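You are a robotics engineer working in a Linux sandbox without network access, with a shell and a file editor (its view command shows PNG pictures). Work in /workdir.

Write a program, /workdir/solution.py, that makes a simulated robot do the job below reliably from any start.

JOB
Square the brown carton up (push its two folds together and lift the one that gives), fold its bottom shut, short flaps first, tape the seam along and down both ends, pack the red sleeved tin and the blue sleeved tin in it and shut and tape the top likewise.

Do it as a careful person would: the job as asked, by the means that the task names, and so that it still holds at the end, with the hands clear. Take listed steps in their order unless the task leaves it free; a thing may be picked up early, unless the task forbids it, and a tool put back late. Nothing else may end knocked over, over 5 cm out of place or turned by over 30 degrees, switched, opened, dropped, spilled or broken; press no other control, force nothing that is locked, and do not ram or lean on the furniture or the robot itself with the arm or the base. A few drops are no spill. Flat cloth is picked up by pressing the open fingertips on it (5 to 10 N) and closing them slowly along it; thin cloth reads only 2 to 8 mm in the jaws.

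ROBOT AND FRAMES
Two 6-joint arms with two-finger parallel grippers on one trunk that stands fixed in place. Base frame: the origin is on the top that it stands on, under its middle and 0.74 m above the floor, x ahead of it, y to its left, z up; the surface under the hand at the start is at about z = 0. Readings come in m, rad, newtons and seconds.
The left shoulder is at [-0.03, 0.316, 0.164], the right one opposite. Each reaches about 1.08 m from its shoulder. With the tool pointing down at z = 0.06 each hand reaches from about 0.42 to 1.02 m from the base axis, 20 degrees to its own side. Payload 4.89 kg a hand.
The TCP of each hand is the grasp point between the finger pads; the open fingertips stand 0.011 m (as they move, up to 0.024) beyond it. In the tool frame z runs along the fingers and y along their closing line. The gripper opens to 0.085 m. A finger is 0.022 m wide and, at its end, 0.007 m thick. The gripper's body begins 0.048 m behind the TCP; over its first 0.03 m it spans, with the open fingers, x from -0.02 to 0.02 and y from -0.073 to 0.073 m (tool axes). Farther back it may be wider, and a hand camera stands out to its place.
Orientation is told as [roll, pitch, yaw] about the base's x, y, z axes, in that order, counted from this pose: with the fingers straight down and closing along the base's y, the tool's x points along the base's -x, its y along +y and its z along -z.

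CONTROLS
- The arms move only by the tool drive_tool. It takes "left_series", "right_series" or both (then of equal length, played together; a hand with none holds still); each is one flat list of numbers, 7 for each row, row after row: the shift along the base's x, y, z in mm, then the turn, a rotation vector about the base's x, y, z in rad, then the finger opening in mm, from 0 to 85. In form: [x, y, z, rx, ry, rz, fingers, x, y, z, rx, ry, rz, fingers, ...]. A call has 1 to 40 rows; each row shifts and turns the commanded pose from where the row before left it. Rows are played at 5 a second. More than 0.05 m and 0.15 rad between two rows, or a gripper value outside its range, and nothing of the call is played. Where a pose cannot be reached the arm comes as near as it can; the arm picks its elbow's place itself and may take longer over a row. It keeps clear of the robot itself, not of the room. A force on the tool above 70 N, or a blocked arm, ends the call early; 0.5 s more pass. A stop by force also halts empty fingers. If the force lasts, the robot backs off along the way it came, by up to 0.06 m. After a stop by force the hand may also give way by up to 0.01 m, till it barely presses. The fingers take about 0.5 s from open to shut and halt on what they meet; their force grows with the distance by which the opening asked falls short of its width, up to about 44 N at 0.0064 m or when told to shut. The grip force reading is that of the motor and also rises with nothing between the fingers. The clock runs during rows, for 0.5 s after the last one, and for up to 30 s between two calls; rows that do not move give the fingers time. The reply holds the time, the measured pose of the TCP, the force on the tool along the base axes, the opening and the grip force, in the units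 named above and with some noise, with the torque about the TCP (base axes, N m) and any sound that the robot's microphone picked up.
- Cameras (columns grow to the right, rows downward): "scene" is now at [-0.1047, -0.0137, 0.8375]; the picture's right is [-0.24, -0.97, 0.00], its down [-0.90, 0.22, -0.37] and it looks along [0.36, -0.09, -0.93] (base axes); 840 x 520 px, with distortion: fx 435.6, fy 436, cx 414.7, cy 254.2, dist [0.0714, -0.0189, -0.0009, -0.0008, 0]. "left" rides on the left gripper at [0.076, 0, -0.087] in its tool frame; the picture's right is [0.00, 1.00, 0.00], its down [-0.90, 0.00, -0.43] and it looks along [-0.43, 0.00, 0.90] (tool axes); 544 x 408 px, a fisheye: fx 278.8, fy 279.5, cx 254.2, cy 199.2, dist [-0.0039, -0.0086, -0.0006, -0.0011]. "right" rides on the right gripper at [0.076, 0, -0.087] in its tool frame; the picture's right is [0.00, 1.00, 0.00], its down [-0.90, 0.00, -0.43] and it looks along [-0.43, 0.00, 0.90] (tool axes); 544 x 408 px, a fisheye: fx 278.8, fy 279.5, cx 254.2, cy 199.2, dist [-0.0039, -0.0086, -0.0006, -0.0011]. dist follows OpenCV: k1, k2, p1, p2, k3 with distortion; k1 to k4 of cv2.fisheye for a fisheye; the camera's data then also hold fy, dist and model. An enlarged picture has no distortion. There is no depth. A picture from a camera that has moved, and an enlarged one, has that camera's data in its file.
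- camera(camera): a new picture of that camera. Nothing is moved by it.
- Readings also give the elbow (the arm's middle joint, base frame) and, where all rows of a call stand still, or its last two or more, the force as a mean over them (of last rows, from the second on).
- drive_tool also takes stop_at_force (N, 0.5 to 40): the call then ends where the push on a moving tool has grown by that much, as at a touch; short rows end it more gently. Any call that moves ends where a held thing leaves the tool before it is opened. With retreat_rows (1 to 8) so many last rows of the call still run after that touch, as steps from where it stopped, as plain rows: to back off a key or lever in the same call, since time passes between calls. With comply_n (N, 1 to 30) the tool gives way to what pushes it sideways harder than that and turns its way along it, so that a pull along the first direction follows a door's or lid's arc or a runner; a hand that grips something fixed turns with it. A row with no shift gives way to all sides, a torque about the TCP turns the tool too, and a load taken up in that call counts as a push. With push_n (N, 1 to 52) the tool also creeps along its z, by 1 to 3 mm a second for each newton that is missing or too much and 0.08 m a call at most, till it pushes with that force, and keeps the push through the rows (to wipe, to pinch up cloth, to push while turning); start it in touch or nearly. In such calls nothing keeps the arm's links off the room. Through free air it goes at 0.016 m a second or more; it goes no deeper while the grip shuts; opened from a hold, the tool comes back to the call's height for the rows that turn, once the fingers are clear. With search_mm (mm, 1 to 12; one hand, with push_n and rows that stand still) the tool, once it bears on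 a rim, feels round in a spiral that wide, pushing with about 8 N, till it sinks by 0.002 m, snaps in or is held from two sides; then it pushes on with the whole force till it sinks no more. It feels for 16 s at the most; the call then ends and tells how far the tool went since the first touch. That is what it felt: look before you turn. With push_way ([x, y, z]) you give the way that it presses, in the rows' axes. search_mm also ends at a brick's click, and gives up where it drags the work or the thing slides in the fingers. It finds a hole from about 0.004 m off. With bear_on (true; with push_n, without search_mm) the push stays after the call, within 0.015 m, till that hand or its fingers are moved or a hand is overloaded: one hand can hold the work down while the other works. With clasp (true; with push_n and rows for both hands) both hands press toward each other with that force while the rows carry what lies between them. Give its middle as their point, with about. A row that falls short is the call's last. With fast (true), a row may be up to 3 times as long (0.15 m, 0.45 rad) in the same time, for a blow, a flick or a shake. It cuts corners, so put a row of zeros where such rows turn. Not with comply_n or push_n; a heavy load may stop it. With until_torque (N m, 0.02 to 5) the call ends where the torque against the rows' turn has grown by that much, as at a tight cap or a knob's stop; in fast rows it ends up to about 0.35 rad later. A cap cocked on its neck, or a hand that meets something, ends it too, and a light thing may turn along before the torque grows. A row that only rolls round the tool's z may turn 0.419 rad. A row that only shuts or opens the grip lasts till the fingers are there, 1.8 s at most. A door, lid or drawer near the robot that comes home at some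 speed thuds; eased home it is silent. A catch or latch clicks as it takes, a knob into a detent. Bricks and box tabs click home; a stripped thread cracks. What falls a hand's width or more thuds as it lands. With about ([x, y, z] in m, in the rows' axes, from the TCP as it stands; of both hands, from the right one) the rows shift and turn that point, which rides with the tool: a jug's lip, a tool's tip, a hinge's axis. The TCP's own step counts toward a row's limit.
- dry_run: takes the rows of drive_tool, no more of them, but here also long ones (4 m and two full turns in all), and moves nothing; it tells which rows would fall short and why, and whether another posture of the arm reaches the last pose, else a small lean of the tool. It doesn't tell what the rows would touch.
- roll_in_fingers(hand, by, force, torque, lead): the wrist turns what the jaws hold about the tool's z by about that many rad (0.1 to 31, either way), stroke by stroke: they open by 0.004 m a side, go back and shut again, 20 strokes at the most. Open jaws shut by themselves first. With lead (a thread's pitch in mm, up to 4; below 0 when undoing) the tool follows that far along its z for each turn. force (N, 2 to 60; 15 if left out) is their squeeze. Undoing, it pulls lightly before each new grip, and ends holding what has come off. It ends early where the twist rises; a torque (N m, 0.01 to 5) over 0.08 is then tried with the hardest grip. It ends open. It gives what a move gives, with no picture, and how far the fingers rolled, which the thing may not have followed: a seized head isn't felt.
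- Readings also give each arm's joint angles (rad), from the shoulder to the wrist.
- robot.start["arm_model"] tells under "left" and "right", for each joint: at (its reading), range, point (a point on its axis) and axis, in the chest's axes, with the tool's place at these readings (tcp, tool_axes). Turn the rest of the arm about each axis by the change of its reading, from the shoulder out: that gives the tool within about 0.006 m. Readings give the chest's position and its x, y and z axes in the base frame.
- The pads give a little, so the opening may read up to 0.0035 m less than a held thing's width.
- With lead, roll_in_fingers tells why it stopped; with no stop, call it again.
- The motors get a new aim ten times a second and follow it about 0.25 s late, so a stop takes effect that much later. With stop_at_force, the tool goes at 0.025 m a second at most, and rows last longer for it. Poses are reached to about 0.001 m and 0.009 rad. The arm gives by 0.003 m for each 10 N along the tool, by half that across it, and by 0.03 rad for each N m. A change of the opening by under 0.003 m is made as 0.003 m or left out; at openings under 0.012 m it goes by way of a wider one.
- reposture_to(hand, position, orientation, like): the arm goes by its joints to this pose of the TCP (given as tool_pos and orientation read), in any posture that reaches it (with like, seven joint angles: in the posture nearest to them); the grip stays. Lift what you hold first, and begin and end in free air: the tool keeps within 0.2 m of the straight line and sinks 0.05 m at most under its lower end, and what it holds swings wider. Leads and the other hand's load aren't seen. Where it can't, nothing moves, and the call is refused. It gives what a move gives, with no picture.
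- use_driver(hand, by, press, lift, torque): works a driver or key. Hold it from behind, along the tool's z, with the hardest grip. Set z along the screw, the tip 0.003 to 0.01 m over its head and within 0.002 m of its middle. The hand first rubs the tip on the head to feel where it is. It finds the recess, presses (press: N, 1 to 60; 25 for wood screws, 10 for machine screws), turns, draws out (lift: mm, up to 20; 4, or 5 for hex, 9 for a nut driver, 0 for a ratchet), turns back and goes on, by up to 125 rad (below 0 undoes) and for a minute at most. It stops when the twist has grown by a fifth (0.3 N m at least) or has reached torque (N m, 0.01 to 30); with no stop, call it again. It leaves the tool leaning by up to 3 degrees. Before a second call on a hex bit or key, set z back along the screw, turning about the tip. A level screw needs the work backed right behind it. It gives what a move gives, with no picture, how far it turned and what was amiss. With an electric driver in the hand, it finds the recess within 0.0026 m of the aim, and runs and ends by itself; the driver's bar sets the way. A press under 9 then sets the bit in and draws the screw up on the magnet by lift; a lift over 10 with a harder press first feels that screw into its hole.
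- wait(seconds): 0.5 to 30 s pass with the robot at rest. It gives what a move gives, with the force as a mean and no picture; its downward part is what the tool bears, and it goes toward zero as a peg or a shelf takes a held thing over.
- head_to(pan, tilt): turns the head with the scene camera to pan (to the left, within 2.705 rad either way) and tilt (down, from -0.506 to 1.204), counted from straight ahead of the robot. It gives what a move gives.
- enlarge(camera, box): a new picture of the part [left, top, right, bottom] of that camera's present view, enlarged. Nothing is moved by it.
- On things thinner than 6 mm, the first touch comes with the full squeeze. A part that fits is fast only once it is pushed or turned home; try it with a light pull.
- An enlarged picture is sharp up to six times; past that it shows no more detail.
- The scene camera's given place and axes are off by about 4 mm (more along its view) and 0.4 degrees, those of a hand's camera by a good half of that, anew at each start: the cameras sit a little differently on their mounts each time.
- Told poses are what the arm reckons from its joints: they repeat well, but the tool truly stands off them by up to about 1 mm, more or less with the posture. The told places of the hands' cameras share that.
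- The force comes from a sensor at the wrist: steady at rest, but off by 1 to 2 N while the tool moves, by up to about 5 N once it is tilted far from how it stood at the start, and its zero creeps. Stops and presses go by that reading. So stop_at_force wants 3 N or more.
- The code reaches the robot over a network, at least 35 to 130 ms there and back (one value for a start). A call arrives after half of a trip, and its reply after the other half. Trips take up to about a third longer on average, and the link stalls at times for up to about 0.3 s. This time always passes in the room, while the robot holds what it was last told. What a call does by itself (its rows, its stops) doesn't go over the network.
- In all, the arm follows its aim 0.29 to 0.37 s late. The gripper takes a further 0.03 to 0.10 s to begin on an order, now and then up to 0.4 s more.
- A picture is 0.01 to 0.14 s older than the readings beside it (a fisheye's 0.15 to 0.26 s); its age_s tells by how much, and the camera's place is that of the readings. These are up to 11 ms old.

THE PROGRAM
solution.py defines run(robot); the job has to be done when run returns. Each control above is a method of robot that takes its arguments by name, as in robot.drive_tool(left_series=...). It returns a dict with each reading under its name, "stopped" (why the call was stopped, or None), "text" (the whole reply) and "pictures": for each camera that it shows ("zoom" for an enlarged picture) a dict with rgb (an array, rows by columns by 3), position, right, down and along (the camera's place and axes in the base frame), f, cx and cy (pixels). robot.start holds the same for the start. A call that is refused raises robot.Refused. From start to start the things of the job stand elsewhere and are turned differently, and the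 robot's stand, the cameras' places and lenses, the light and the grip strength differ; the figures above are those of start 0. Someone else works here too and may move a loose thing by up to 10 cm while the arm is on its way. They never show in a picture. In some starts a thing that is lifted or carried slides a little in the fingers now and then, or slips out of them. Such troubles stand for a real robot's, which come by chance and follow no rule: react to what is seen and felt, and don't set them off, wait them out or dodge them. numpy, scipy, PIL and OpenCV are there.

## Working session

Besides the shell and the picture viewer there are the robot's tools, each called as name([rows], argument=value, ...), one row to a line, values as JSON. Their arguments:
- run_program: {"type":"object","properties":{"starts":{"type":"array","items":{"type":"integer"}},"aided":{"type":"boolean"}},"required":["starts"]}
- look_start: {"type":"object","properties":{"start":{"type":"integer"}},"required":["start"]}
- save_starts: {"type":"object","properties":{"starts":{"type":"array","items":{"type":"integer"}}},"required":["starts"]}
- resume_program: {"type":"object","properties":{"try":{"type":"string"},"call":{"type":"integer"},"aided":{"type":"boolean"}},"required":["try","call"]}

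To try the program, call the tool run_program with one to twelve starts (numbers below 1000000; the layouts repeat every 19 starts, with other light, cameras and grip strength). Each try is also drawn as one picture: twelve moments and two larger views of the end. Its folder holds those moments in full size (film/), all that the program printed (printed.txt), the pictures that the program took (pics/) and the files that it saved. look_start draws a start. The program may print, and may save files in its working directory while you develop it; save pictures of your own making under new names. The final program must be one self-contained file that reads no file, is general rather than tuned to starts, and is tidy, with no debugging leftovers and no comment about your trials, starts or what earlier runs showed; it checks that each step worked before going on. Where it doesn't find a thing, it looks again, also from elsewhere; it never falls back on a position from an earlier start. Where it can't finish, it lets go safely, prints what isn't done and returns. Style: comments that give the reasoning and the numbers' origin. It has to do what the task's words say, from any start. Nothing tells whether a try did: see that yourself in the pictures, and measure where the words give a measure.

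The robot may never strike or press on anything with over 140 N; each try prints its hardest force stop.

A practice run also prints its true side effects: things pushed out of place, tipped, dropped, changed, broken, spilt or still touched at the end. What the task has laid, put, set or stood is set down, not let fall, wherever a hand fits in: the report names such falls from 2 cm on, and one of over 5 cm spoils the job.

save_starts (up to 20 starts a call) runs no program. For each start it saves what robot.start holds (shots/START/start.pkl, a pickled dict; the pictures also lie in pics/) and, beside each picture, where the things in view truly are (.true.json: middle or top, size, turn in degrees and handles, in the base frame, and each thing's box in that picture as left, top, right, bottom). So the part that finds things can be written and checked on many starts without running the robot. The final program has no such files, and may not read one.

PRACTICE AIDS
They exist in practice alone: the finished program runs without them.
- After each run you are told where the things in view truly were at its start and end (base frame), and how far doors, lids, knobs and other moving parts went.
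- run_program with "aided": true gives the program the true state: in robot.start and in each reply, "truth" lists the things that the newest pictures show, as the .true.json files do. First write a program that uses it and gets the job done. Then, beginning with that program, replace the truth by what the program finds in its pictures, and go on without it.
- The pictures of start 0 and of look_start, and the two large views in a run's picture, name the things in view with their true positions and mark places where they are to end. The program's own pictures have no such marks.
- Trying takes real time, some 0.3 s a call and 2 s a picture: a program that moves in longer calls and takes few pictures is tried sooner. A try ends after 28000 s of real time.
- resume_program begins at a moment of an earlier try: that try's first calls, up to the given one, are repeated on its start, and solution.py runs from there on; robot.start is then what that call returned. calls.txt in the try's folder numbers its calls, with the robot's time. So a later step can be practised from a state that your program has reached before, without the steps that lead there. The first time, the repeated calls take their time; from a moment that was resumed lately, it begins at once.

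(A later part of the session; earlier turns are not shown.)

resume_program(try="052_start38", call=56, aided=true)

```text
start 38: the program ran to its end; ended at 294 s after 95 calls; force stops 0; side effects: none; picture: runs/055_start38/film.png
truly, at the start (base frame, m): brown carton middle [0.188, -0.232, 0.002], turned -116.0 degrees; red sleeved tin middle [0.139, 0.017, 0.021], turned -73.0 degrees; brown carton inside top [0.148, -0.212, 0.079], turned -116.0 degrees; blue sleeved tin middle [0.326, 0.025, 0.021], turned -56.0 degrees; leaflet middle [0.551, -0.326, 0.133], turned -90.0 degrees; round pie tin middle [0.565, 0.055, 0.023], turned -90.0 degrees; round pie tin middle [0.57, -0.65, 0.023], turned -90.0 degrees; end handle middle [0.375, 0.157, 0.009], turned -90.0 degrees; round pie tin middle [0.57, 0.18, 0.023], turned -90.0 degrees; red tape gun middle [0.21, -0.597, 0.029], turned -13.0 degrees; thumb nut middle [0.274, 0.145, 0.018], turned -90.0 degrees; brown carton back top flap middle [0.202, -0.405, 0.011], turned to 0.0 degrees (shut 90.0, open 0.0); brown carton left top flap middle [0.276, -0.247, 0.008], turned to 0.0 degrees (shut 90.0, open 0.0); end handle middle [0.375, 0.232, 0.009], turned -90.0 degrees; thumb nut middle [0.231, 0.145, 0.018], turned -90.0 degrees; tack pin middle [0.274, 0.2, 0.025], turned -90.0 degrees
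truly, at the end (base frame, m): brown carton middle [0.279, -0.137, 0.002], turned -85.0 degrees; red sleeved tin middle [-0.04, 0.218, 0.021], turned 135.0 degrees; brown carton inside top [0.234, -0.141, 0.079], turned -85.0 degrees; blue sleeved tin middle [0.056, 0.12, 0.021], turned 45.0 degrees; brown carton left wall middle [0.277, -0.112, 0.01], turned to 3.2 degrees (shut 90.0, open 0.0); brown carton right wall middle [0.295, -0.311, 0.006], turned to 3.2 degrees (shut 90.0, open 0.0); brown carton back wall middle [0.292, -0.286, 0.014], turned to 176.8 degrees (shut 90.0, open 0.0); brown carton left top flap middle [0.361, -0.104, 0.01], turned to 0.0 degrees (shut 90.0, open 0.0); brown carton left bottom flap middle [0.192, -0.119, 0.01], turned to 0.0 degrees (shut 90.0, open 0.0); brown carton right bottom flap middle [0.21, -0.319, 0.006], turned to -0.0 degrees (shut 90.0, open 0.0); brown carton right top flap middle [0.379, -0.303, 0.006], turned to -0.0 degrees (shut 90.0, open 0.0); brown carton front top flap middle [0.367, -0.129, 0.002], turned to 0.1 degrees (shut 90.0, open 0.0); brown carton front bottom flap middle [0.19, -0.145, 0.002], turned to 0.0 degrees (shut 90.0, open 0.0); brown carton back bottom flap middle [0.204, -0.294, 0.014], turned to 0.0 degrees (shut 90.0, open 0.0); brown carton back top flap middle [0.381, -0.278, 0.014], turned to 0.0 degrees (shut 90.0, open 0.0); thumb nut middle [0.274, 0.145, 0.018], turned -90.0 degrees
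truly, parts that move: brown carton back top flap turns from 90 (shut) to 0 (open) degrees: 0 at the start, 0 to 0 on the way, 0 at the end; brown carton left top flap turns from 90 (shut) to 0 (open) degrees: 0 at the start, 0 to 0 on the way, 0 at the end; brown carton left wall turns from 90 (shut) to 0 (open) degrees: 2 at the start, 2 to 16.6 on the way, 3.2 at the end; brown carton left bottom flap turns from 90 (shut) to 0 (open) degrees: 0 at the start, 0 to 0 on the way, 0 at the end; brown carton front top flap turns from 90 (shut) to 0 (open) degrees: 0.1 at the start, 0.1 to 0.1 on the way, 0.1 at the end; brown carton front bottom flap turns from 90 (shut) to 0 (open) degrees: 0.1 at the start, 0 to 0.1 on the way, 0 at the end; brown carton back wall turns from 90 (shut) to 0 (open) degrees: 178 at the start, 163.5 to 178 on the way, 176.8 at the end; brown carton back bottom flap turns from 90 (shut) to 0 (open) degrees: 0 at the start, 0 to 0 on the way, 0 at the end
done
steps 4@56 real 185
```

```bash
cd /workdir; grep -E "TOUCH|EXP|after" runs/055_start38/log.txt | sed 's/np.float64//g' | cut -c1-220
```

```text
   TOUCH left -0.4834966440987044 [-1.1  1.5  6. ]
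   TOUCH right -0.649339266717841 [-1.2  0.8  4. ]
   EXP 4.3 9.2 f0 6.4 extra 5.5 [[13.8, 0.0], [12.8, 0.3], [13.9, 1.4]] ([('left wall', 15.8), ('back wall', 164.2)], [0.281, -0.138, 0.002])
      after ([('left wall', 2.0), ('back wall', 178.0)], [0.281, -0.137, 0.002])
   EXP 4.3 7.2 f0 6.8 extra 4.8 [[13.6, 0.3], [14.6, 0.7], [14.2, 1.6]] ([('left wall', 15.8), ('back wall', 164.2)], [0.28, -0.138, 0.002])
      after ([('left wall', 2.1), ('back wall', 177.9)], [0.28, -0.137, 0.002])
   EXP 4.3 11.2 f0 7.5 extra 3.6 [[13.5, 0.3], [13.4, 1.3], [12.5, 1.4]] ([('left wall', 15.8), ('back wall', 164.2)], [0.28, -0.138, 0.002])
      after ([('left wall', 2.1), ('back wall', 177.9)], [0.28, -0.137, 0.002])
   EXP 5.5 9.2 f0 9.1 extra 3.5 [[14.2, 0.5], [14.3, 0.4], [14.7, 1.6]] ([('left wall', 15.9), ('back wall', 164.2)], [0.28, -0.137, 0.002])
      after ([('left wall', 2.4), ('back wall', 177.6)], [0.28, -0.137, 0.002])
   EXP 5.5 8 f0 9.8 extra 2.6 [[14.7, 0.1], [13.8, 0.3], [14.7, 1.0]] ([('left wall', 16.1), ('back wall', 163.9)], [0.28, -0.138, 0.002])
      after ([('left wall', 2.6), ('back wall', 177.4)], [0.279, -0.137, 0.002])
   EXP 4.3 8.2 f0 11.6 extra 2.1 [[14.6, 0.6], [13.7, 0.9], [14.2, 1.0]] ([('left wall', 16.5), ('back wall', 163.5)], [0.279, -0.137, 0.002])
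      after ([('left wall', 2.9), ('back wall', 177.1)], [0.279, -0.137, 0.002])
   EXP 4.3 10.2 f0 12.0 extra 2.0 [[16.2, 0.5], [15.3, 0.9], [13.8, 1.6]] ([('left wall', 16.6), ('back wall', 163.5)], [0.279, -0.137, 0.002])
      after ([('left wall', 3.2), ('back wall', 176.8)], [0.279, -0.137, 0.002])
```

```bash
cd /workdir
python - <<'E'
import re
p='/workdir/src/c_things.py'; s=open(p).read()
a=s.index('class Box:'); b=s.index('    def lowest(self, frame):')
s=s[:a]+'''FLAP_SIDES = X, -X, Y, -Y   # the short flaps, then the long ones


class Box:
    """The opened carton. Its frame is at the middle of its walls, x along the seams, z to its top."""

    def __init__(self, frame, shut=(), folded=(0, 0, 0, 0), angle=90):
        self.shut = shut       # the ends that are taped: -1 the bottom, 1 the top
        self.folded = folded   # how far each upper flap is folded in
        self.angle = angle     # between its walls
        self.low, self.high = (end * (OUTER + Z * (0 if end in shut else FLAP - CARD)) for end in (-1, 1))
        self.frame = raised(frame, -self.lowest(frame))
        self.upper_end = round(frame[2, 2])   # 0 while it lies on a wall

    def but(self, **changes):
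        return Box(**{"frame": self.frame, "shut": self.shut, "folded": self.folded, "angle": self.angle, **changes})

'''+s[b:]
s=s.rstrip('\n')+'''

    def plates(self):
        """The walls, flaps and taped ends, each as a corner and the two sides from there; and the edges that show."""
        half = INNER + CARD / 2
        slant = 2 * half[1] * (X * cos(self.angle) - Y * sin(self.angle))   # the wall at +y stays where it is
        behind, ahead = half * (Y - X), half * (Y + X)
        feet = (ahead + slant, ahead), (behind, behind + slant), (ahead, behind), (behind + slant, ahead + slant)
        plates = [(a - half * Z, b - a, 2 * half * Z) for a, b in feet]
        edges = [(a - half * Z, a + half * Z) for a, _ in feet]
        for end in (1, -1):
            if end in self.shut:
                plates.append((behind + end * half * Z, ahead - behind, slant))
                edges += [(a + end * half * Z, b + end * half * Z) for a, b in feet]
                continue
            for (a, b), side, angle in zip(feet, FLAP_SIDES, self.folded if end == self.upper_end else (0, 0, 0, 0)):
                hinge = end * Z * (INNER[2] - CARD * abs(side[0]))   # the short flaps' creases lie lower
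                a, b, flap = a + hinge, b + hinge, FLAP * (end * Z * cos(angle) - side * sin(angle))
                plates.append((a, b - a, flap))
                edges += [(a + flap, b + flap), (a, a + flap), (b, b + flap)] + [(a, b)] * int(angle > 25)
        return np.array(plates), edges


'''
open(p,'w').write(s)
p='/workdir/src/d_see.py'; s=open(p).read()
s=s.replace('''PIECE = 4 ''','''def any_edge(*colours):
    return np.maximum(any_step(*colours), dark_line(0.3)(*colours))


PIECE = 4 ''')
s=s.replace('''# The leaflets are A3''','''def box_outline(box, picture):
    """The box's edges that its own walls and flaps do not hide in a picture."""
    plates, edges = box.plates()
    points, along = joined(*[straight(a, b, b - a, round(norm(b - a) / 0.035)) for a, b in edges])
    sight = unit(apply(inverse(box.frame), picture.position) - points)
    hidden = np.zeros(len(points), bool)
    for corner, *sides in plates:
        normal = np.cross(*sides)
        distance = (corner - points) @ normal / (sight @ normal + 1e-12)
        shares = (points + distance[..., None] * sight - corner) @ np.transpose([side / (side @ side) for side in sides])
        hidden |= ((distance > 0.008) & (np.abs(shares - 0.5) < 0.495).all(-1)).any(1)
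    return Outline((any_edge, (points[~hidden], unit(np.cross(along, sight))[~hidden])))


def fit_box(picture, box, reach):
    """The box at the best pose within `reach` (metres, degrees) of where it is thought to be, and its score."""
    for width in 0.006, 0.003:   # what it hides of itself changes as it is moved
        frame, score = box_outline(box, picture).refine(picture, box.frame, width, reach)
        box, reach = box.but(frame=frame), (0, 0)
    return box, score


def best_shape(picture, boxes):
    """Of several shapes of the box, the one with the most edges met."""
    outlines = [box_outline(box, picture) for box in boxes]
    return boxes[np.argmax([(outline.score(picture, box.frame[None], 0.003)[0] - UNSEEN) * outline.pieces
                            for box, outline in zip(boxes, outlines)])]


def fit_flaps(picture, box):
    """The box with each upper flap at the angle that it shows."""
    for k in 2, 3, 0, 1:
        if k > 1 or min(box.folded[2:]) < 30:   # folded long flaps hide the short ones
            angles = [box.folded[k], *range(-15, 91, 3)]
            box = best_shape(picture, [box.but(folded=box.folded[:k] + (angle,) + box.folded[k + 1:]) for angle in angles])
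    return box


# The leaflets are A3''')
s=s.replace('''        self.groups = groups

    def score''','''        self.groups, self.pieces = groups, sum(len(points) for _, (points, _) in groups)

    def score''')
s=s.replace('''                # A piece that is out of sight counts a little: more than a missing one, less than one that is met.
                total[first:first + 2000] += np.where(is_seen, strength / (strength + 0.4), 0.33).sum(1)''','''                total[first:first + 2000] += np.where(is_seen, strength / (strength + 0.4), UNSEEN).sum(1)''')
s=s.replace('''def straight(a, b''','''UNSEEN = 0.33   # what a piece out of sight scores: more than a missing one, less than one that is met


def straight(a, b''').replace("evens out wood grain and noise\n\n\nUNSEEN","evens out wood grain and noise\nUNSEEN")
open(p,'w').write(s)
E
cat > /tmp/b1.py <<'E'
import sys; sys.path.insert(0,'dev')
from see import *
def truth_box(l):
    T={t['name']:t for t in l['truth']}; f=np.array(l['box'][0]); t=T.get('brown carton'); i=T.get('brown carton inside')
    if t is not None:
        c=np.array(t['centre']); ax=0 if abs(f[2,0])<0.5 else 1
        d=S.wrapped(t['yaw']-np.degrees(np.arctan2(f[1,ax],f[0,ax])),90); R=S.turn(S.Z,d)@f[:3,:3]; return S.pose(c-R@[0,0.077,0],R)
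    if i is not None and abs(f[2,2])>0.9: return S.pose([*i['top'][:2],0],S.turn(S.Z,S.wrapped(i['yaw']-S.table_place(f)[2],90))@f[:3,:3])
def flaps_of(l): return ' '.join('%s=%.0f'%(''.join(w[0] for w in t['name'].split()[2:4]),t['now']) for t in sorted(l['truth'],key=lambda t:t['name']) if 'now' in t and 'carton' in t['name'] and (abs(t['now'])>3))
def state(l):
    b=S.Box(np.array(l['box'][0]),tuple(l['box'][1]))
    if l['step']=='long flaps': b=b.but(folded=(65,65,0,0))
    return b
if __name__=='__main__':
  ims=[]
  for r in sys.argv[1:]:
    r=glob.glob('runs/'+r+'*')[-1]
    for l,D,f in shots(r):
        if not l.get('box') or l['cam']!='zoom': continue
        p=picture_of(l,D); b=state(l); t0=time.time()
        g,s=S.fit_box(p,b,(0.02,8)); t1=time.time()
        if g.upper_end and g.upper_end not in g.shut: g=S.fit_flaps(p,g); g,s=S.fit_box(p,g,(0,0))
        tb=truth_box(l); far=[S.fit_box(p,b.but(frame=S.shifted(g.frame,np.array([d]))[0]),(0.02,8))[1] for d in([.09,0,10],[0,.09,-10],[-.06,-.06,0],[0.04,-0.04,15])]
        print(f[5:8],f[-12:-4],l['step'][:10],'%.2f'%s,'off',np.round(far,2),None if tb is None else (np.round((g.frame-tb)[:2,3]*1000,1),round(np.degrees(S.twist(tb,g.frame)[2]),1)),g.folded,flaps_of(l),'%.1f %.1f'%(t1-t0,time.time()-t1))
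        rgb=D['rgb'].copy(); overlay(p,rgb,S.box_outline(g,p),g.frame); ims.append(rgb)
  sheet(ims[:12],3,560)
E
OMP_NUM_THREADS=1 python /tmp/b1.py 042 045 048 052_start48 2>&1 | sed 's/np.float64//g; s/array//g'
```

```text
042 079_zoom square the 0.77 off [0.57 0.44 0.33 0.75] (([-1.2, -3.3]), (0.3)) (0, 0, 0, 0)  0.1 0.4
042 093_zoom stand it b 0.73 off [0.55 0.36 0.28 0.39] (([ 5.6, -4.5]), (-4.0)) (0, -3, 0, 0)  0.1 0.6
042 104_zoom steer 0.67 off [0.45 0.46 0.36 0.41] (([-4.8, -1.9]), (0.1)) (0, 0, 0, -3)  0.1 0.7
045 172_zoom tape the b 0.58 off [0.35 0.39 0.32 0.35] (([-3.1, -2.3]), (-0.2)) (0, 0, 84, 51) bb=53 bw=91 lb=88 lw=89 rb=88 rw=89 0.1 0.5
045 182_zoom tape the b 0.39 off [0.37 0.35 0.36 0.41] (([ 21.4, -16.6]), (12.8)) (3, -15, -15, 12) bb=90 bw=91 fb=90 lb=90 lw=89 rb=90 rw=89 0.1 0.6
045 185_zoom tape the b 0.40 off [0.41 0.36 0.35 0.41] (([-5.9,  4.4]), (3.8)) (0, 0, 87, 78) bb=90 bw=91 fb=90 lb=90 lw=89 rb=90 rw=89 0.1 0.5
045 188_zoom tape the b 0.43 off [0.4  0.38 0.36 0.39] (([-5.3,  3.3]), (2.7)) (0, 0, 81, 72) bb=90 bw=91 fb=90 lb=90 lw=89 rb=90 rw=89 0.1 0.6
045 193_zoom tape the b 0.49 off [0.4  0.39 0.31 0.39] (([-5.4,  0.6]), (1.2)) (0, 0, 69, 81) bb=90 bw=91 fb=90 lb=90 lw=89 rb=90 rw=89 0.1 0.5
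045 199_zoom tape the b 0.60 off [0.37 0.43 0.28 0.43] (([-1.8, -1.5]), (0.4)) (84, 3, 27, 27) bb=90 bw=91 fb=90 lb=90 lw=89 rb=90 rw=89 0.1 0.7
045 206_zoom tape the b 0.42 off [0.42 0.44 0.33 0.45] (([-7.1, 19. ]), (9.8)) (-3, 0, 84, 0) bb=90 bw=91 fb=90 lb=90 lw=89 rb=90 rw=89 0.1 0.6
045 212_zoom tape the b 0.44 off [0.41 0.45 0.3  0.45] (([-6.8, 22.2]), (11.2)) (-3, 27, 0, 0) bb=90 bw=91 fb=90 lb=90 lw=89 rb=90 rw=89 0.1 0.6
045 214_zoom tape the b 0.43 off [0.45 0.44 0.35 0.42] (([-6.6, 18.9]), (9.6)) (-6, 30, 90, 0) bb=90 bw=91 fb=90 lb=90 lw=89 rb=90 rw=89 0.1 0.6
045 216_zoom tape the b 0.43 off [0.45 0.43 0.35 0.42] (([-6.2, 18.1]), (10.1)) (-3, 30, 87, 0) bb=90 bw=91 fb=90 lb=90 lw=89 rb=90 rw=89 0.2 0.7
045 218_zoom tape the b 0.41 off [0.42 0.44 0.36 0.44] (([-11.1,  16.9]), (8.7)) (-3, 3, 84, -3) bb=90 bw=91 fb=90 lb=90 lw=89 rb=90 rw=89 0.1 0.7
045 220_zoom tape the b 0.42 off [0.43 0.43 0.36 0.42] (([-7.6, 14.7]), (8.6)) (-6, 30, 90, 0) bb=90 bw=91 fb=90 lb=90 lw=89 rb=90 rw=89 0.1 0.6
045 222_zoom tape the b 0.42 off [0.43 0.43 0.36 0.41] (([-9.4, 12.7]), (7.9)) (-3, 0, 78, -9) bb=90 bw=91 fb=90 lb=90 lw=89 rb=90 rw=89 0.1 0.6
045 224_zoom tape the b 0.41 off [0.41 0.43 0.32 0.41] (([-5.1,  9.5]), (6.8)) (-3, 0, 78, -9) bb=90 bw=91 fb=90 lb=90 lw=89 rb=90 rw=89 0.1 0.6
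045 226_zoom tape the b 0.50 off [0.43 0.41 0.31 0.4 ] (([-1.3,  0.2]), (-0.5)) (-15, 30, 27, 63) bb=90 bw=91 fb=90 lb=90 lw=89 rb=90 rw=89 0.1 0.6
045 233_zoom tape the b 0.60 off [0.37 0.43 0.32 0.42] (([-3.1, -2.6]), (-0.2)) (0, 0, 0, 0) bb=90 bw=91 fb=90 lb=90 rb=90 rw=89 0.1 0.2
045 235_zoom tape the b 0.61 off [0.37 0.45 0.32 0.36] (([-3.2, -2.7]), (-0.2)) (0, 0, 0, 0) bb=90 bw=91 fb=90 lb=90 rb=90 rw=89 0.1 0.2
045 237_zoom tape the b 0.60 off [0.38 0.45 0.29 0.37] (([-3.4, -2.7]), (-0.2)) (0, 0, 0, 0) bb=90 bw=91 fb=90 lb=90 rb=90 rw=89 0.1 0.2
045 240_zoom tape the b 0.69 off [0.41 0.48 0.36 0.41] (([-3.1, -2.4]), (-0.0)) (0, 0, 0, 0)  0.1 0.2
048 225_zoom tape the b 0.67 off [0.39 0.49 0.35 0.42] (([-2.5, -1.9]), (0.3)) (0, 0, 0, 0)  0.1 0.3
048 237_zoom turn the b 0.72 off [0.4  0.43 0.33 0.41] (([-3.4, -0.8]), (-0.1)) (0, 0, 0, 0)  0.1 0.3
048 249_zoom turn the b 0.69 off [0.46 0.46 0.43 0.37] (([-0.2,  0.3]), (1.0)) (0, 0, 0, 0)  0.1 0.5
048 265_zoom pack the r 0.70 off [0.48 0.43 0.44 0.38] (([0.3, 1.5]), (0.5)) (0, 0, 3, 0)  0.1 0.5
052 082_zoom square the 0.73 off [0.41 0.32 0.26 0.52] (([-0.3, -1.8]), (0.7)) (0, 0, 0, 0)  0.1 0.3
052 099_zoom stand it b 0.68 off [0.45 0.36 0.3  0.57] (([ 3.7, -3.9]), (-2.5)) (0, -3, 0, 63)  0.1 0.6
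052 112_zoom steer 0.70 off [0.49 0.4  0.36 0.38] (([-3.3, -2.1]), (0.1)) (0, 0, 0, -3)  0.1 0.7
052 243_zoom tape the b 0.61 off [0.36 0.35 0.32 0.37] (([-1. , -1.7]), (0.5)) (0, 0, 0, 0)  0.1 0.3
052 261_zoom turn the b 0.35 off [0.34 0.26 0.29 0.37] (([83.2, 72.4]), (-26.8)) (0, 0, 0, 0) bb=52 rb=87 0.1 0.3
```

View /workdir/v/a.png

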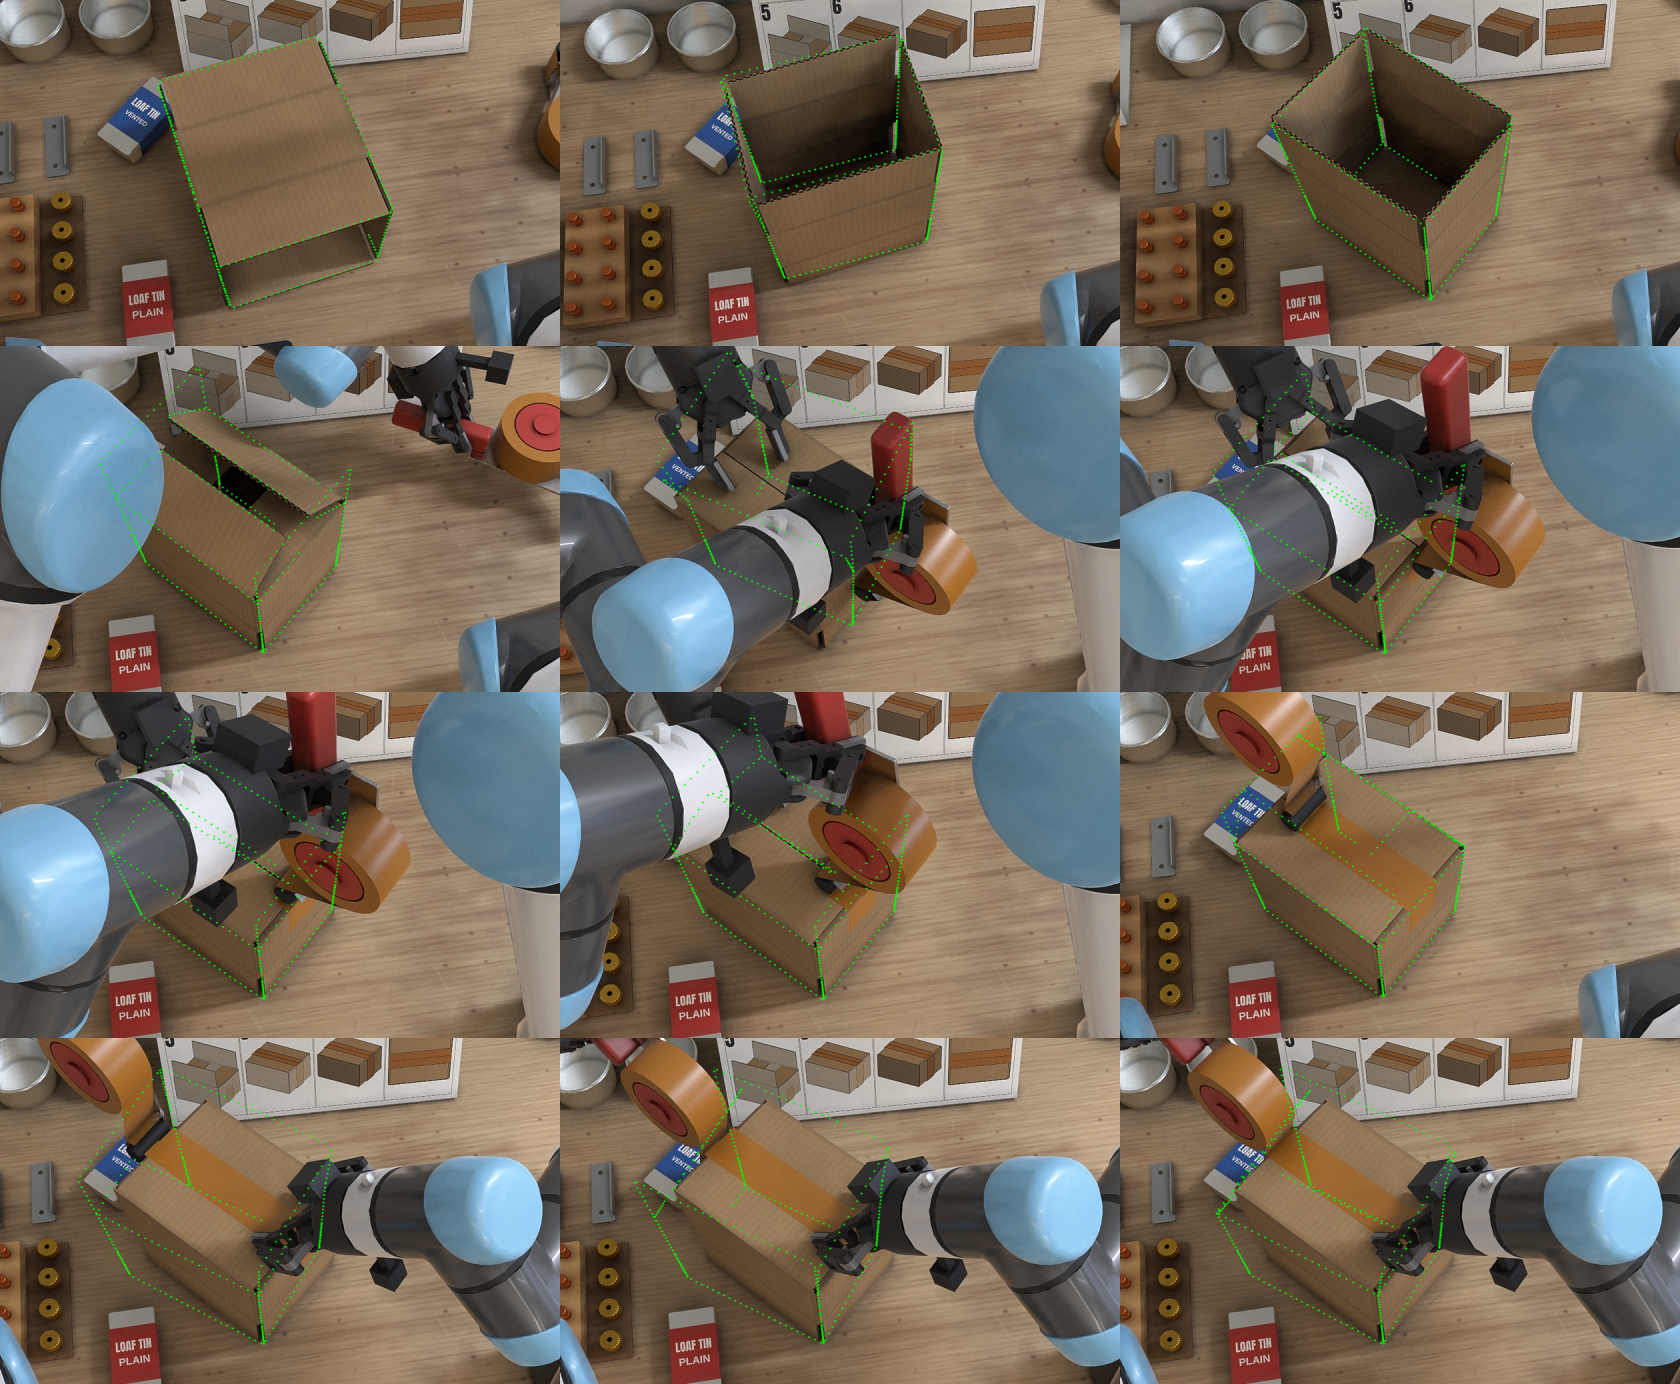

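```bash
cd /workdir; python - <<'E'
import json
for r in('042_start16','052_start48'):
    for l in open('runs/%s/truth.jsonl'%r):
        l=json.loads(l)
        w=[(t['name'][13:],t['now']) for t in l['truth'] or () if t['name'].endswith('wall')]
        b=[(t['name'][6:],t.get('centre') or t.get('top'),t['yaw']) for t in l['truth'] or () if t['name'] in('brown carton','brown carton inside')]
        if l['step'] not in('find the things','clear a place') and (w or l['cam']=='zoom'): print(r,l['call'],l['cam'],l['step'],w,b)
E
```

```text
042_start16 58 zoom square the carton [] [('carton', [0.292, -0.033, 0.002], -80.0), ('carton inside', [0.248, -0.04, 0.079], -80.0)]
042_start16 69 zoom stand it bottom up [] [('carton', [0.213, -0.029, 0.127], -79.0), ('carton inside', [0.289, -0.014, 0.171], -79.0)]
042_start16 78 zoom steer [] [('carton', [0.233, 0.051, 0.127], -135.0), ('carton inside', [0.288, -0.003, 0.171], -135.0)]
042_start16 81 right fetch the gun [('right wall', 86.7)] [('carton', [0.233, 0.051, 0.127], -135.0), ('carton inside', [0.288, -0.003, 0.171], -135.0)]
042_start16 115 scene long flaps [('left wall', 87.4), ('right wall', 87.4), ('back wall', 92.6)] [('carton', [0.283, 0.001, 0.127], -134.0), ('carton inside', [0.338, -0.052, 0.171], -134.0)]
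052_start48 24 left slide the carton there [('left wall', 2.0), ('back wall', 178.0)] [('carton', [0.331, 0.018, 0.002], -94.0), ('carton inside', [0.286, 0.021, 0.079], -94.0)]
052_start48 33 zoom slide the carton there [] [('carton', [0.313, 0.074, 0.002], -86.0), ('carton inside', [0.269, 0.071, 0.079], -86.0)]
052_start48 36 left slide the carton there [('left wall', 2.0), ('back wall', 178.0)] [('carton', [0.313, 0.074, 0.002], -86.0), ('carton inside', [0.269, 0.071, 0.079], -86.0)]
052_start48 44 zoom slide the carton there [] [('carton', [0.309, 0.078, 0.002], -84.0), ('carton inside', [0.264, 0.073, 0.079], -84.0)]
052_start48 48 left square the carton [('left wall', 2.0), ('back wall', 178.0)] [('carton', [0.309, 0.078, 0.002], -84.0), ('carton inside', [0.264, 0.073, 0.079], -84.0)]
052_start48 49 right square the carton [('left wall', 2.0), ('right wall', 2.0), ('back wall', 178.0)] [('carton', [0.309, 0.078, 0.002], -84.0), ('carton inside', [0.264, 0.073, 0.079], -84.0)]
052_start48 63 zoom square the carton [] [('carton', [0.316, 0.001, 0.002], -84.0), ('carton inside', [0.272, -0.004, 0.079], -84.0)]
052_start48 67 left stand it bottom up [('right wall', 89.8), ('left wall', 89.8), ('back wall', 90.2)] [('carton', [0.316, 0.001, 0.002], -84.0), ('carton inside', [0.272, -0.004, 0.079], -84.0)]
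052_start48 68 right stand it bottom up [('right wall', 89.8), ('left wall', 89.8), ('back wall', 90.2)] [('carton', [0.316, 0.001, 0.002], -84.0), ('carton inside', [0.272, -0.004, 0.079], -84.0)]
052_start48 77 zoom stand it bottom up [] [('carton', [0.225, -0.008, 0.127], -83.0), ('carton inside', [0.301, 0.001, 0.171], -83.0)]
052_start48 80 left steer [('left wall', 87.6), ('right wall', 87.6), ('back wall', 92.4)] [('carton', [0.225, -0.008, 0.127], -83.0), ('carton inside', [0.301, 0.001, 0.171], -83.0)]
052_start48 88 zoom steer [] [('carton', [0.236, 0.05, 0.127], -135.0), ('carton inside', [0.291, -0.004, 0.171], -135.0)]
052_start48 91 right fetch the gun [('right wall', 88.0), ('back wall', 92.0), ('left wall', 88.0)] [('carton', [0.236, 0.05, 0.127], -135.0), ('carton inside', [0.291, -0.004, 0.171], -135.0)]
052_start48 97 right fetch the gun [('right wall', 88.0), ('back wall', 92.0), ('left wall', 88.0)] [('carton', [0.236, 0.05, 0.127], -135.0), ('carton inside', [0.291, -0.004, 0.171], -135.0)]
052_start48 107 left short flaps [('right wall', 88.0), ('left wall', 88.0), ('back wall', 92.0)] [('carton', [0.236, 0.05, 0.127], -135.0), ('carton inside', [0.291, -0.004, 0.171], -135.0)]
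052_start48 108 right short flaps [('right wall', 88.0), ('left wall', 88.0), ('back wall', 92.0)] [('carton', [0.236, 0.05, 0.127], -135.0), ('carton inside', [0.291, -0.004, 0.171], -135.0)]
052_start48 117 left long flaps [('left wall', 88.0), ('back wall', 92.0), ('right wall', 88.0)] [('carton', [0.239, 0.053, 0.127], -136.0), ('carton inside', [0.293, -0.002, 0.171], -136.0)]
052_start48 118 right long flaps [('left wall', 88.0), ('back wall', 92.0), ('right wall', 88.0)] [('carton', [0.239, 0.053, 0.127], -136.0), ('carton inside', [0.293, -0.002, 0.171], -136.0)]
052_start48 128 right long flaps [('left wall', 87.6), ('back wall', 92.4), ('right wall', 87.6)] [('carton', [0.241, 0.051, 0.127], -135.0), ('carton inside', [0.295, -0.003, 0.172], -135.0)]
052_start48 137 left long flaps [('back wall', 90.9), ('left wall', 89.1), ('right wall', 89.1)] [('carton', [0.239, 0.054, 0.126], -137.0), ('carton inside', [0.291, -0.002, 0.171], -137.0)]
052_start48 148 left tape the bottom [('back wall', 90.9), ('right wall', 89.1), ('left wall', 89.1)] [('carton', [0.239, 0.054, 0.127], -137.0), ('carton inside', [0.292, -0.002, 0.171], -137.0)]
052_start48 154 left tape the bottom [('back wall', 90.9), ('right wall', 89.1)] [('carton', [0.239, 0.054, 0.127], -137.0), ('carton inside', [0.292, -0.002, 0.171], -137.0)]
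052_start48 204 zoom tape the bottom [] [('carton', [0.238, 0.054, 0.127], -136.0), ('carton inside', [0.292, -0.001, 0.171], -136.0)]
052_start48 207 left tape the bottom [('left wall', 89.1), ('back wall', 90.9), ('right wall', 89.1)] [('carton', [0.238, 0.054, 0.127], -136.0), ('carton inside', [0.292, -0.001, 0.171], -136.0)]
052_start48 211 left turn the box over [('back wall', 90.1), ('left wall', 89.9), ('right wall', 89.9)] [('carton', [0.162, -0.035, 0.127], -121.0), ('carton inside', [0.227, -0.075, 0.171], -121.0)]
052_start48 212 right turn the box over [('back wall', 90.1), ('left wall', 89.9), ('right wall', 89.9)] [('carton', [0.162, -0.035, 0.127], -121.0), ('carton inside', [0.227, -0.075, 0.171], -121.0)]
052_start48 221 zoom turn the box over [] [('carton', [0.162, -0.036, 0.127], -121.0), ('carton inside', [0.227, -0.076, 0.171], -121.0)]
```

```bash
cd /workdir; ls; wc -l src/*.py dev/*; cat src/a_geo.py
```

```text
__pycache__
dev
pics
runs
shots
solution.py
src
start0
v
    203 src/a_geo.py
    359 src/b_arm.py
    123 src/c_things.py
    442 src/d_see.py
    744 src/e_job.py
     26 dev/build.py
     14 dev/draw.py
      3 dev/kall.sh
      2 dev/kin.py
     73 dev/kmock.py
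      4 dev/l.sh
     19 dev/lay.py
     22 dev/maps.py
      4 dev/mk.sh
     48 dev/mock.py
     20 dev/mont.py
     41 dev/see.py
     98 dev/spy.py
     80 dev/stub.py
      0 dev/surv
     17 dev/surv.py
      3 dev/t.sh
      8 dev/tops.py
     13 dev/wall.py
    334 dev/xlib.py
   2700 total
"""Erect a flat carton, tape its bottom, pack two tins in it, and tape its top.

Lengths are in metres, design angles in degrees, joint angles in radians. A pose is a 4 x 4 matrix
in the base frame. The file goes from geometry over the arms and the cameras to the job's steps.
"""
import re
from contextlib import contextmanager, suppress
from copy import copy
from itertools import product

import cv2
import numpy as np
from scipy.ndimage import distance_transform_edt
from scipy.optimize import least_squares
from scipy.spatial.distance import cdist
from scipy.spatial.transform import Rotation

X, Y, Z = np.eye(3)


class Trouble(Exception):
    """A step did not do what it should have done."""


# --------------------------------------------------------------------------------------- geometry

def sin(angle):
    return np.sin(np.radians(angle))


def cos(angle):
    return np.cos(np.radians(angle))


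def dot(a, b):
    return np.einsum("...i,...i", a, b)


def norm(v):
    return np.sqrt(dot(v, v))


def unit(v):
    return v / np.asarray(norm(v))[..., None]


def turn(axis, angle):
    return Rotation.from_rotvec(axis * np.radians(angle)).as_matrix()


def axes(z, x):
    """The rotation whose z axis is z and whose x axis is as near to x as it can be."""
    z = unit(z)
    x = unit(x - z * (x @ z))
    return np.column_stack([x, np.cross(z, x), z])


def pose(point, rotation=np.eye(3)):
    result = np.eye(4)
    result[:3, :3], result[:3, 3] = rotation, point
    return result


def on_table(x, y, yaw):
    return pose([x, y, 0], turn(Z, yaw))


def table_place(frame):
    """x, y and yaw of a pose."""
    return np.array([frame[0, 3], frame[1, 3], np.degrees(np.arctan2(frame[1, 0], frame[0, 0]))])


def placed(local, point, rotation):
    """The pose with this rotation that has its own point `local` at `point`."""
    return pose(point - rotation @ local, rotation)


def raised(frame, height):
    return pose(Z * height) @ frame


def shifted(frame, steps):
    """A pose moved over the table by each step: x, y, and a turn about its own middle."""
    frames = np.repeat(frame[None], len(steps), 0)
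    frames[:, :3, :3] = Rotation.from_rotvec(np.radians(steps[:, 2:]) * Z).as_matrix() @ frame[:3, :3]
    frames[:, :2, 3] += steps[:, :2]
    return frames


def drawn_back(tool, distance):
    return tool @ pose(-Z * distance)


def inverse(frame):
    return np.linalg.inv(frame)


def apply(frames, points):
    """Points (n x 3, or one) given in one pose or in a stack of poses, in the base frame."""
    points = np.asarray(points, float)
    origin = frames[..., None, :3, 3] if points.ndim > 1 else frames[..., :3, 3]
    return points @ np.swapaxes(frames[..., :3, :3], -1, -2) + origin


def laid_out(frames, balls):
    """Balls (n x 4: centre, radius) given in each of these poses, in the base frame."""
    centres = apply(np.reshape(frames, (-1, 4, 4)), balls[:, :3])
    return np.concatenate([centres, balls[:, 3:] + 0 * centres[..., :1]], -1)


def twist(a, b):
    return Rotation.from_matrix(b[:3, :3] @ a[:3, :3].T).as_rotvec()


def apart(a, b):
    """Distance and angle (rad) between two poses."""
    return norm(b[:3, 3] - a[:3, 3]), norm(twist(a, b))


def blend(a, b, share):
    return pose(a[:3, 3] + (b[:3, 3] - a[:3, 3]) * share,
                Rotation.from_rotvec(twist(a, b) * share).as_matrix() @ a[:3, :3])


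def wrapped(angle, period=360):
    return (angle + period / 2) % period - period / 2


def sweep(first, last, step):
    """Both ends and even steps of at most `step` between them."""
    return np.linspace(first, last, int(np.ceil(abs(last - first) / step)) + 1)


def segment_distance(a, b, c, d):
    """Least distance between the segments a-b and c-d."""
    u, v, w = b - a, d - c, a - c
    uu, uv, vv, uw, vw = dot(u, u) + 1e-12, dot(u, v), dot(v, v) + 1e-12, dot(u, w), dot(v, w)
    s = np.clip((uv * vw - vv * uw) / (uu * vv - uv * uv + 1e-14), 0, 1)
    t = np.clip((uv * s + vw) / vv, 0, 1)
    s = np.clip((uv * t - uw) / uu, 0, 1)
    return norm(w + s[..., None] * u - t[..., None] * v)


def block_distance(points, frame, half):
    """Distance of points from a block given by its middle's pose and half sizes; below 0 inside."""
    x, y, z = (np.abs(points @ axis - frame[:3, 3] @ axis) - size for axis, size in zip(frame[:3, :3].T, half))
    return np.sqrt(sum(np.maximum(beyond, 0) ** 2 for beyond in (x, y, z))) + np.minimum(np.maximum(np.maximum(x, y), z), 0)


def ball_distance(balls, others, far=0.05):
    """For each set of balls (n x k x 4: centre, radius), its least distance from the other balls, up to `far`."""
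    flat, others = balls.reshape(-1, 4), others.reshape(-1, 4)
    towards = unit((others.mean(0) - flat.mean(0))[:3])   # what lies far apart along this need not be compared
    fronts, backs = flat @ [*towards, 1], others @ [*towards, -1]
    near, others = np.flatnonzero(fronts > backs.min() - far), others[backs < fronts.max() + far]
    gaps = np.full(len(flat), far)
    for part in np.array_split(near, len(near) // 200 + 1):
        gaps[part] = (cdist(flat[part, :3], others[:, :3]) - others[:, 3]).min(1, initial=1) - flat[part, 3]
    return np.minimum(gaps, far).reshape(len(balls), -1).min(1)


def find_path(clearance, start, goal, spread, margin):
    """Corners of a path between two points of a configuration space, by two random trees.

    clearance maps points to the room left there. The path keeps `margin`, except near its ends,
    which may be tighter; `spread` is the scale of each coordinate.
    """
    ends = clearance(np.array([start, goal]))

    def length(step):
        return norm(step / spread)

    def is_free(a, b):
        points = np.linspace(a, b, int(length(b - a) / 0.05) + 2)
        ramp = np.minimum(ends[0] + 0.02 * length(points - start), ends[1] + 0.02 * length(points - goal))
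        return (clearance(points) > np.minimum(margin, ramp - 0.002)).all()

    def nearest(tree, point):
        return tree[length(np.array([branch[-1] for branch in tree]) - point).argmin()]

    if is_free(start, goal):
        return [start, goal]
    chance = np.random.default_rng(0)
    trees = [[start]], [[goal]]
    for count in range(3000):
        grown, other = trees[count % 2], trees[1 - count % 2]
        point = start + (goal - start) * chance.random() + chance.normal(0, spread)
        branch = nearest(grown, point)
        point = branch[-1] + (point - branch[-1]) * min(1, 0.7 / length(point - branch[-1]))
        if not is_free(branch[-1], point):
            continue
        grown.append(branch + [point])
        rest = nearest(other, point)
        if is_free(point, rest[-1]):
            path = (grown[-1] + rest[::-1])[::-1 if count % 2 else 1]
            corners, at = [start], 0
            while at < len(path) - 1:
                at = next(k for k in range(len(path) - 1, at, -1) if k == at + 1 or is_free(path[at], path[k]))
                corners.append(path[at])
            return corners
    raise Trouble("no free way")

wc: dev/surv: Is a directory
```

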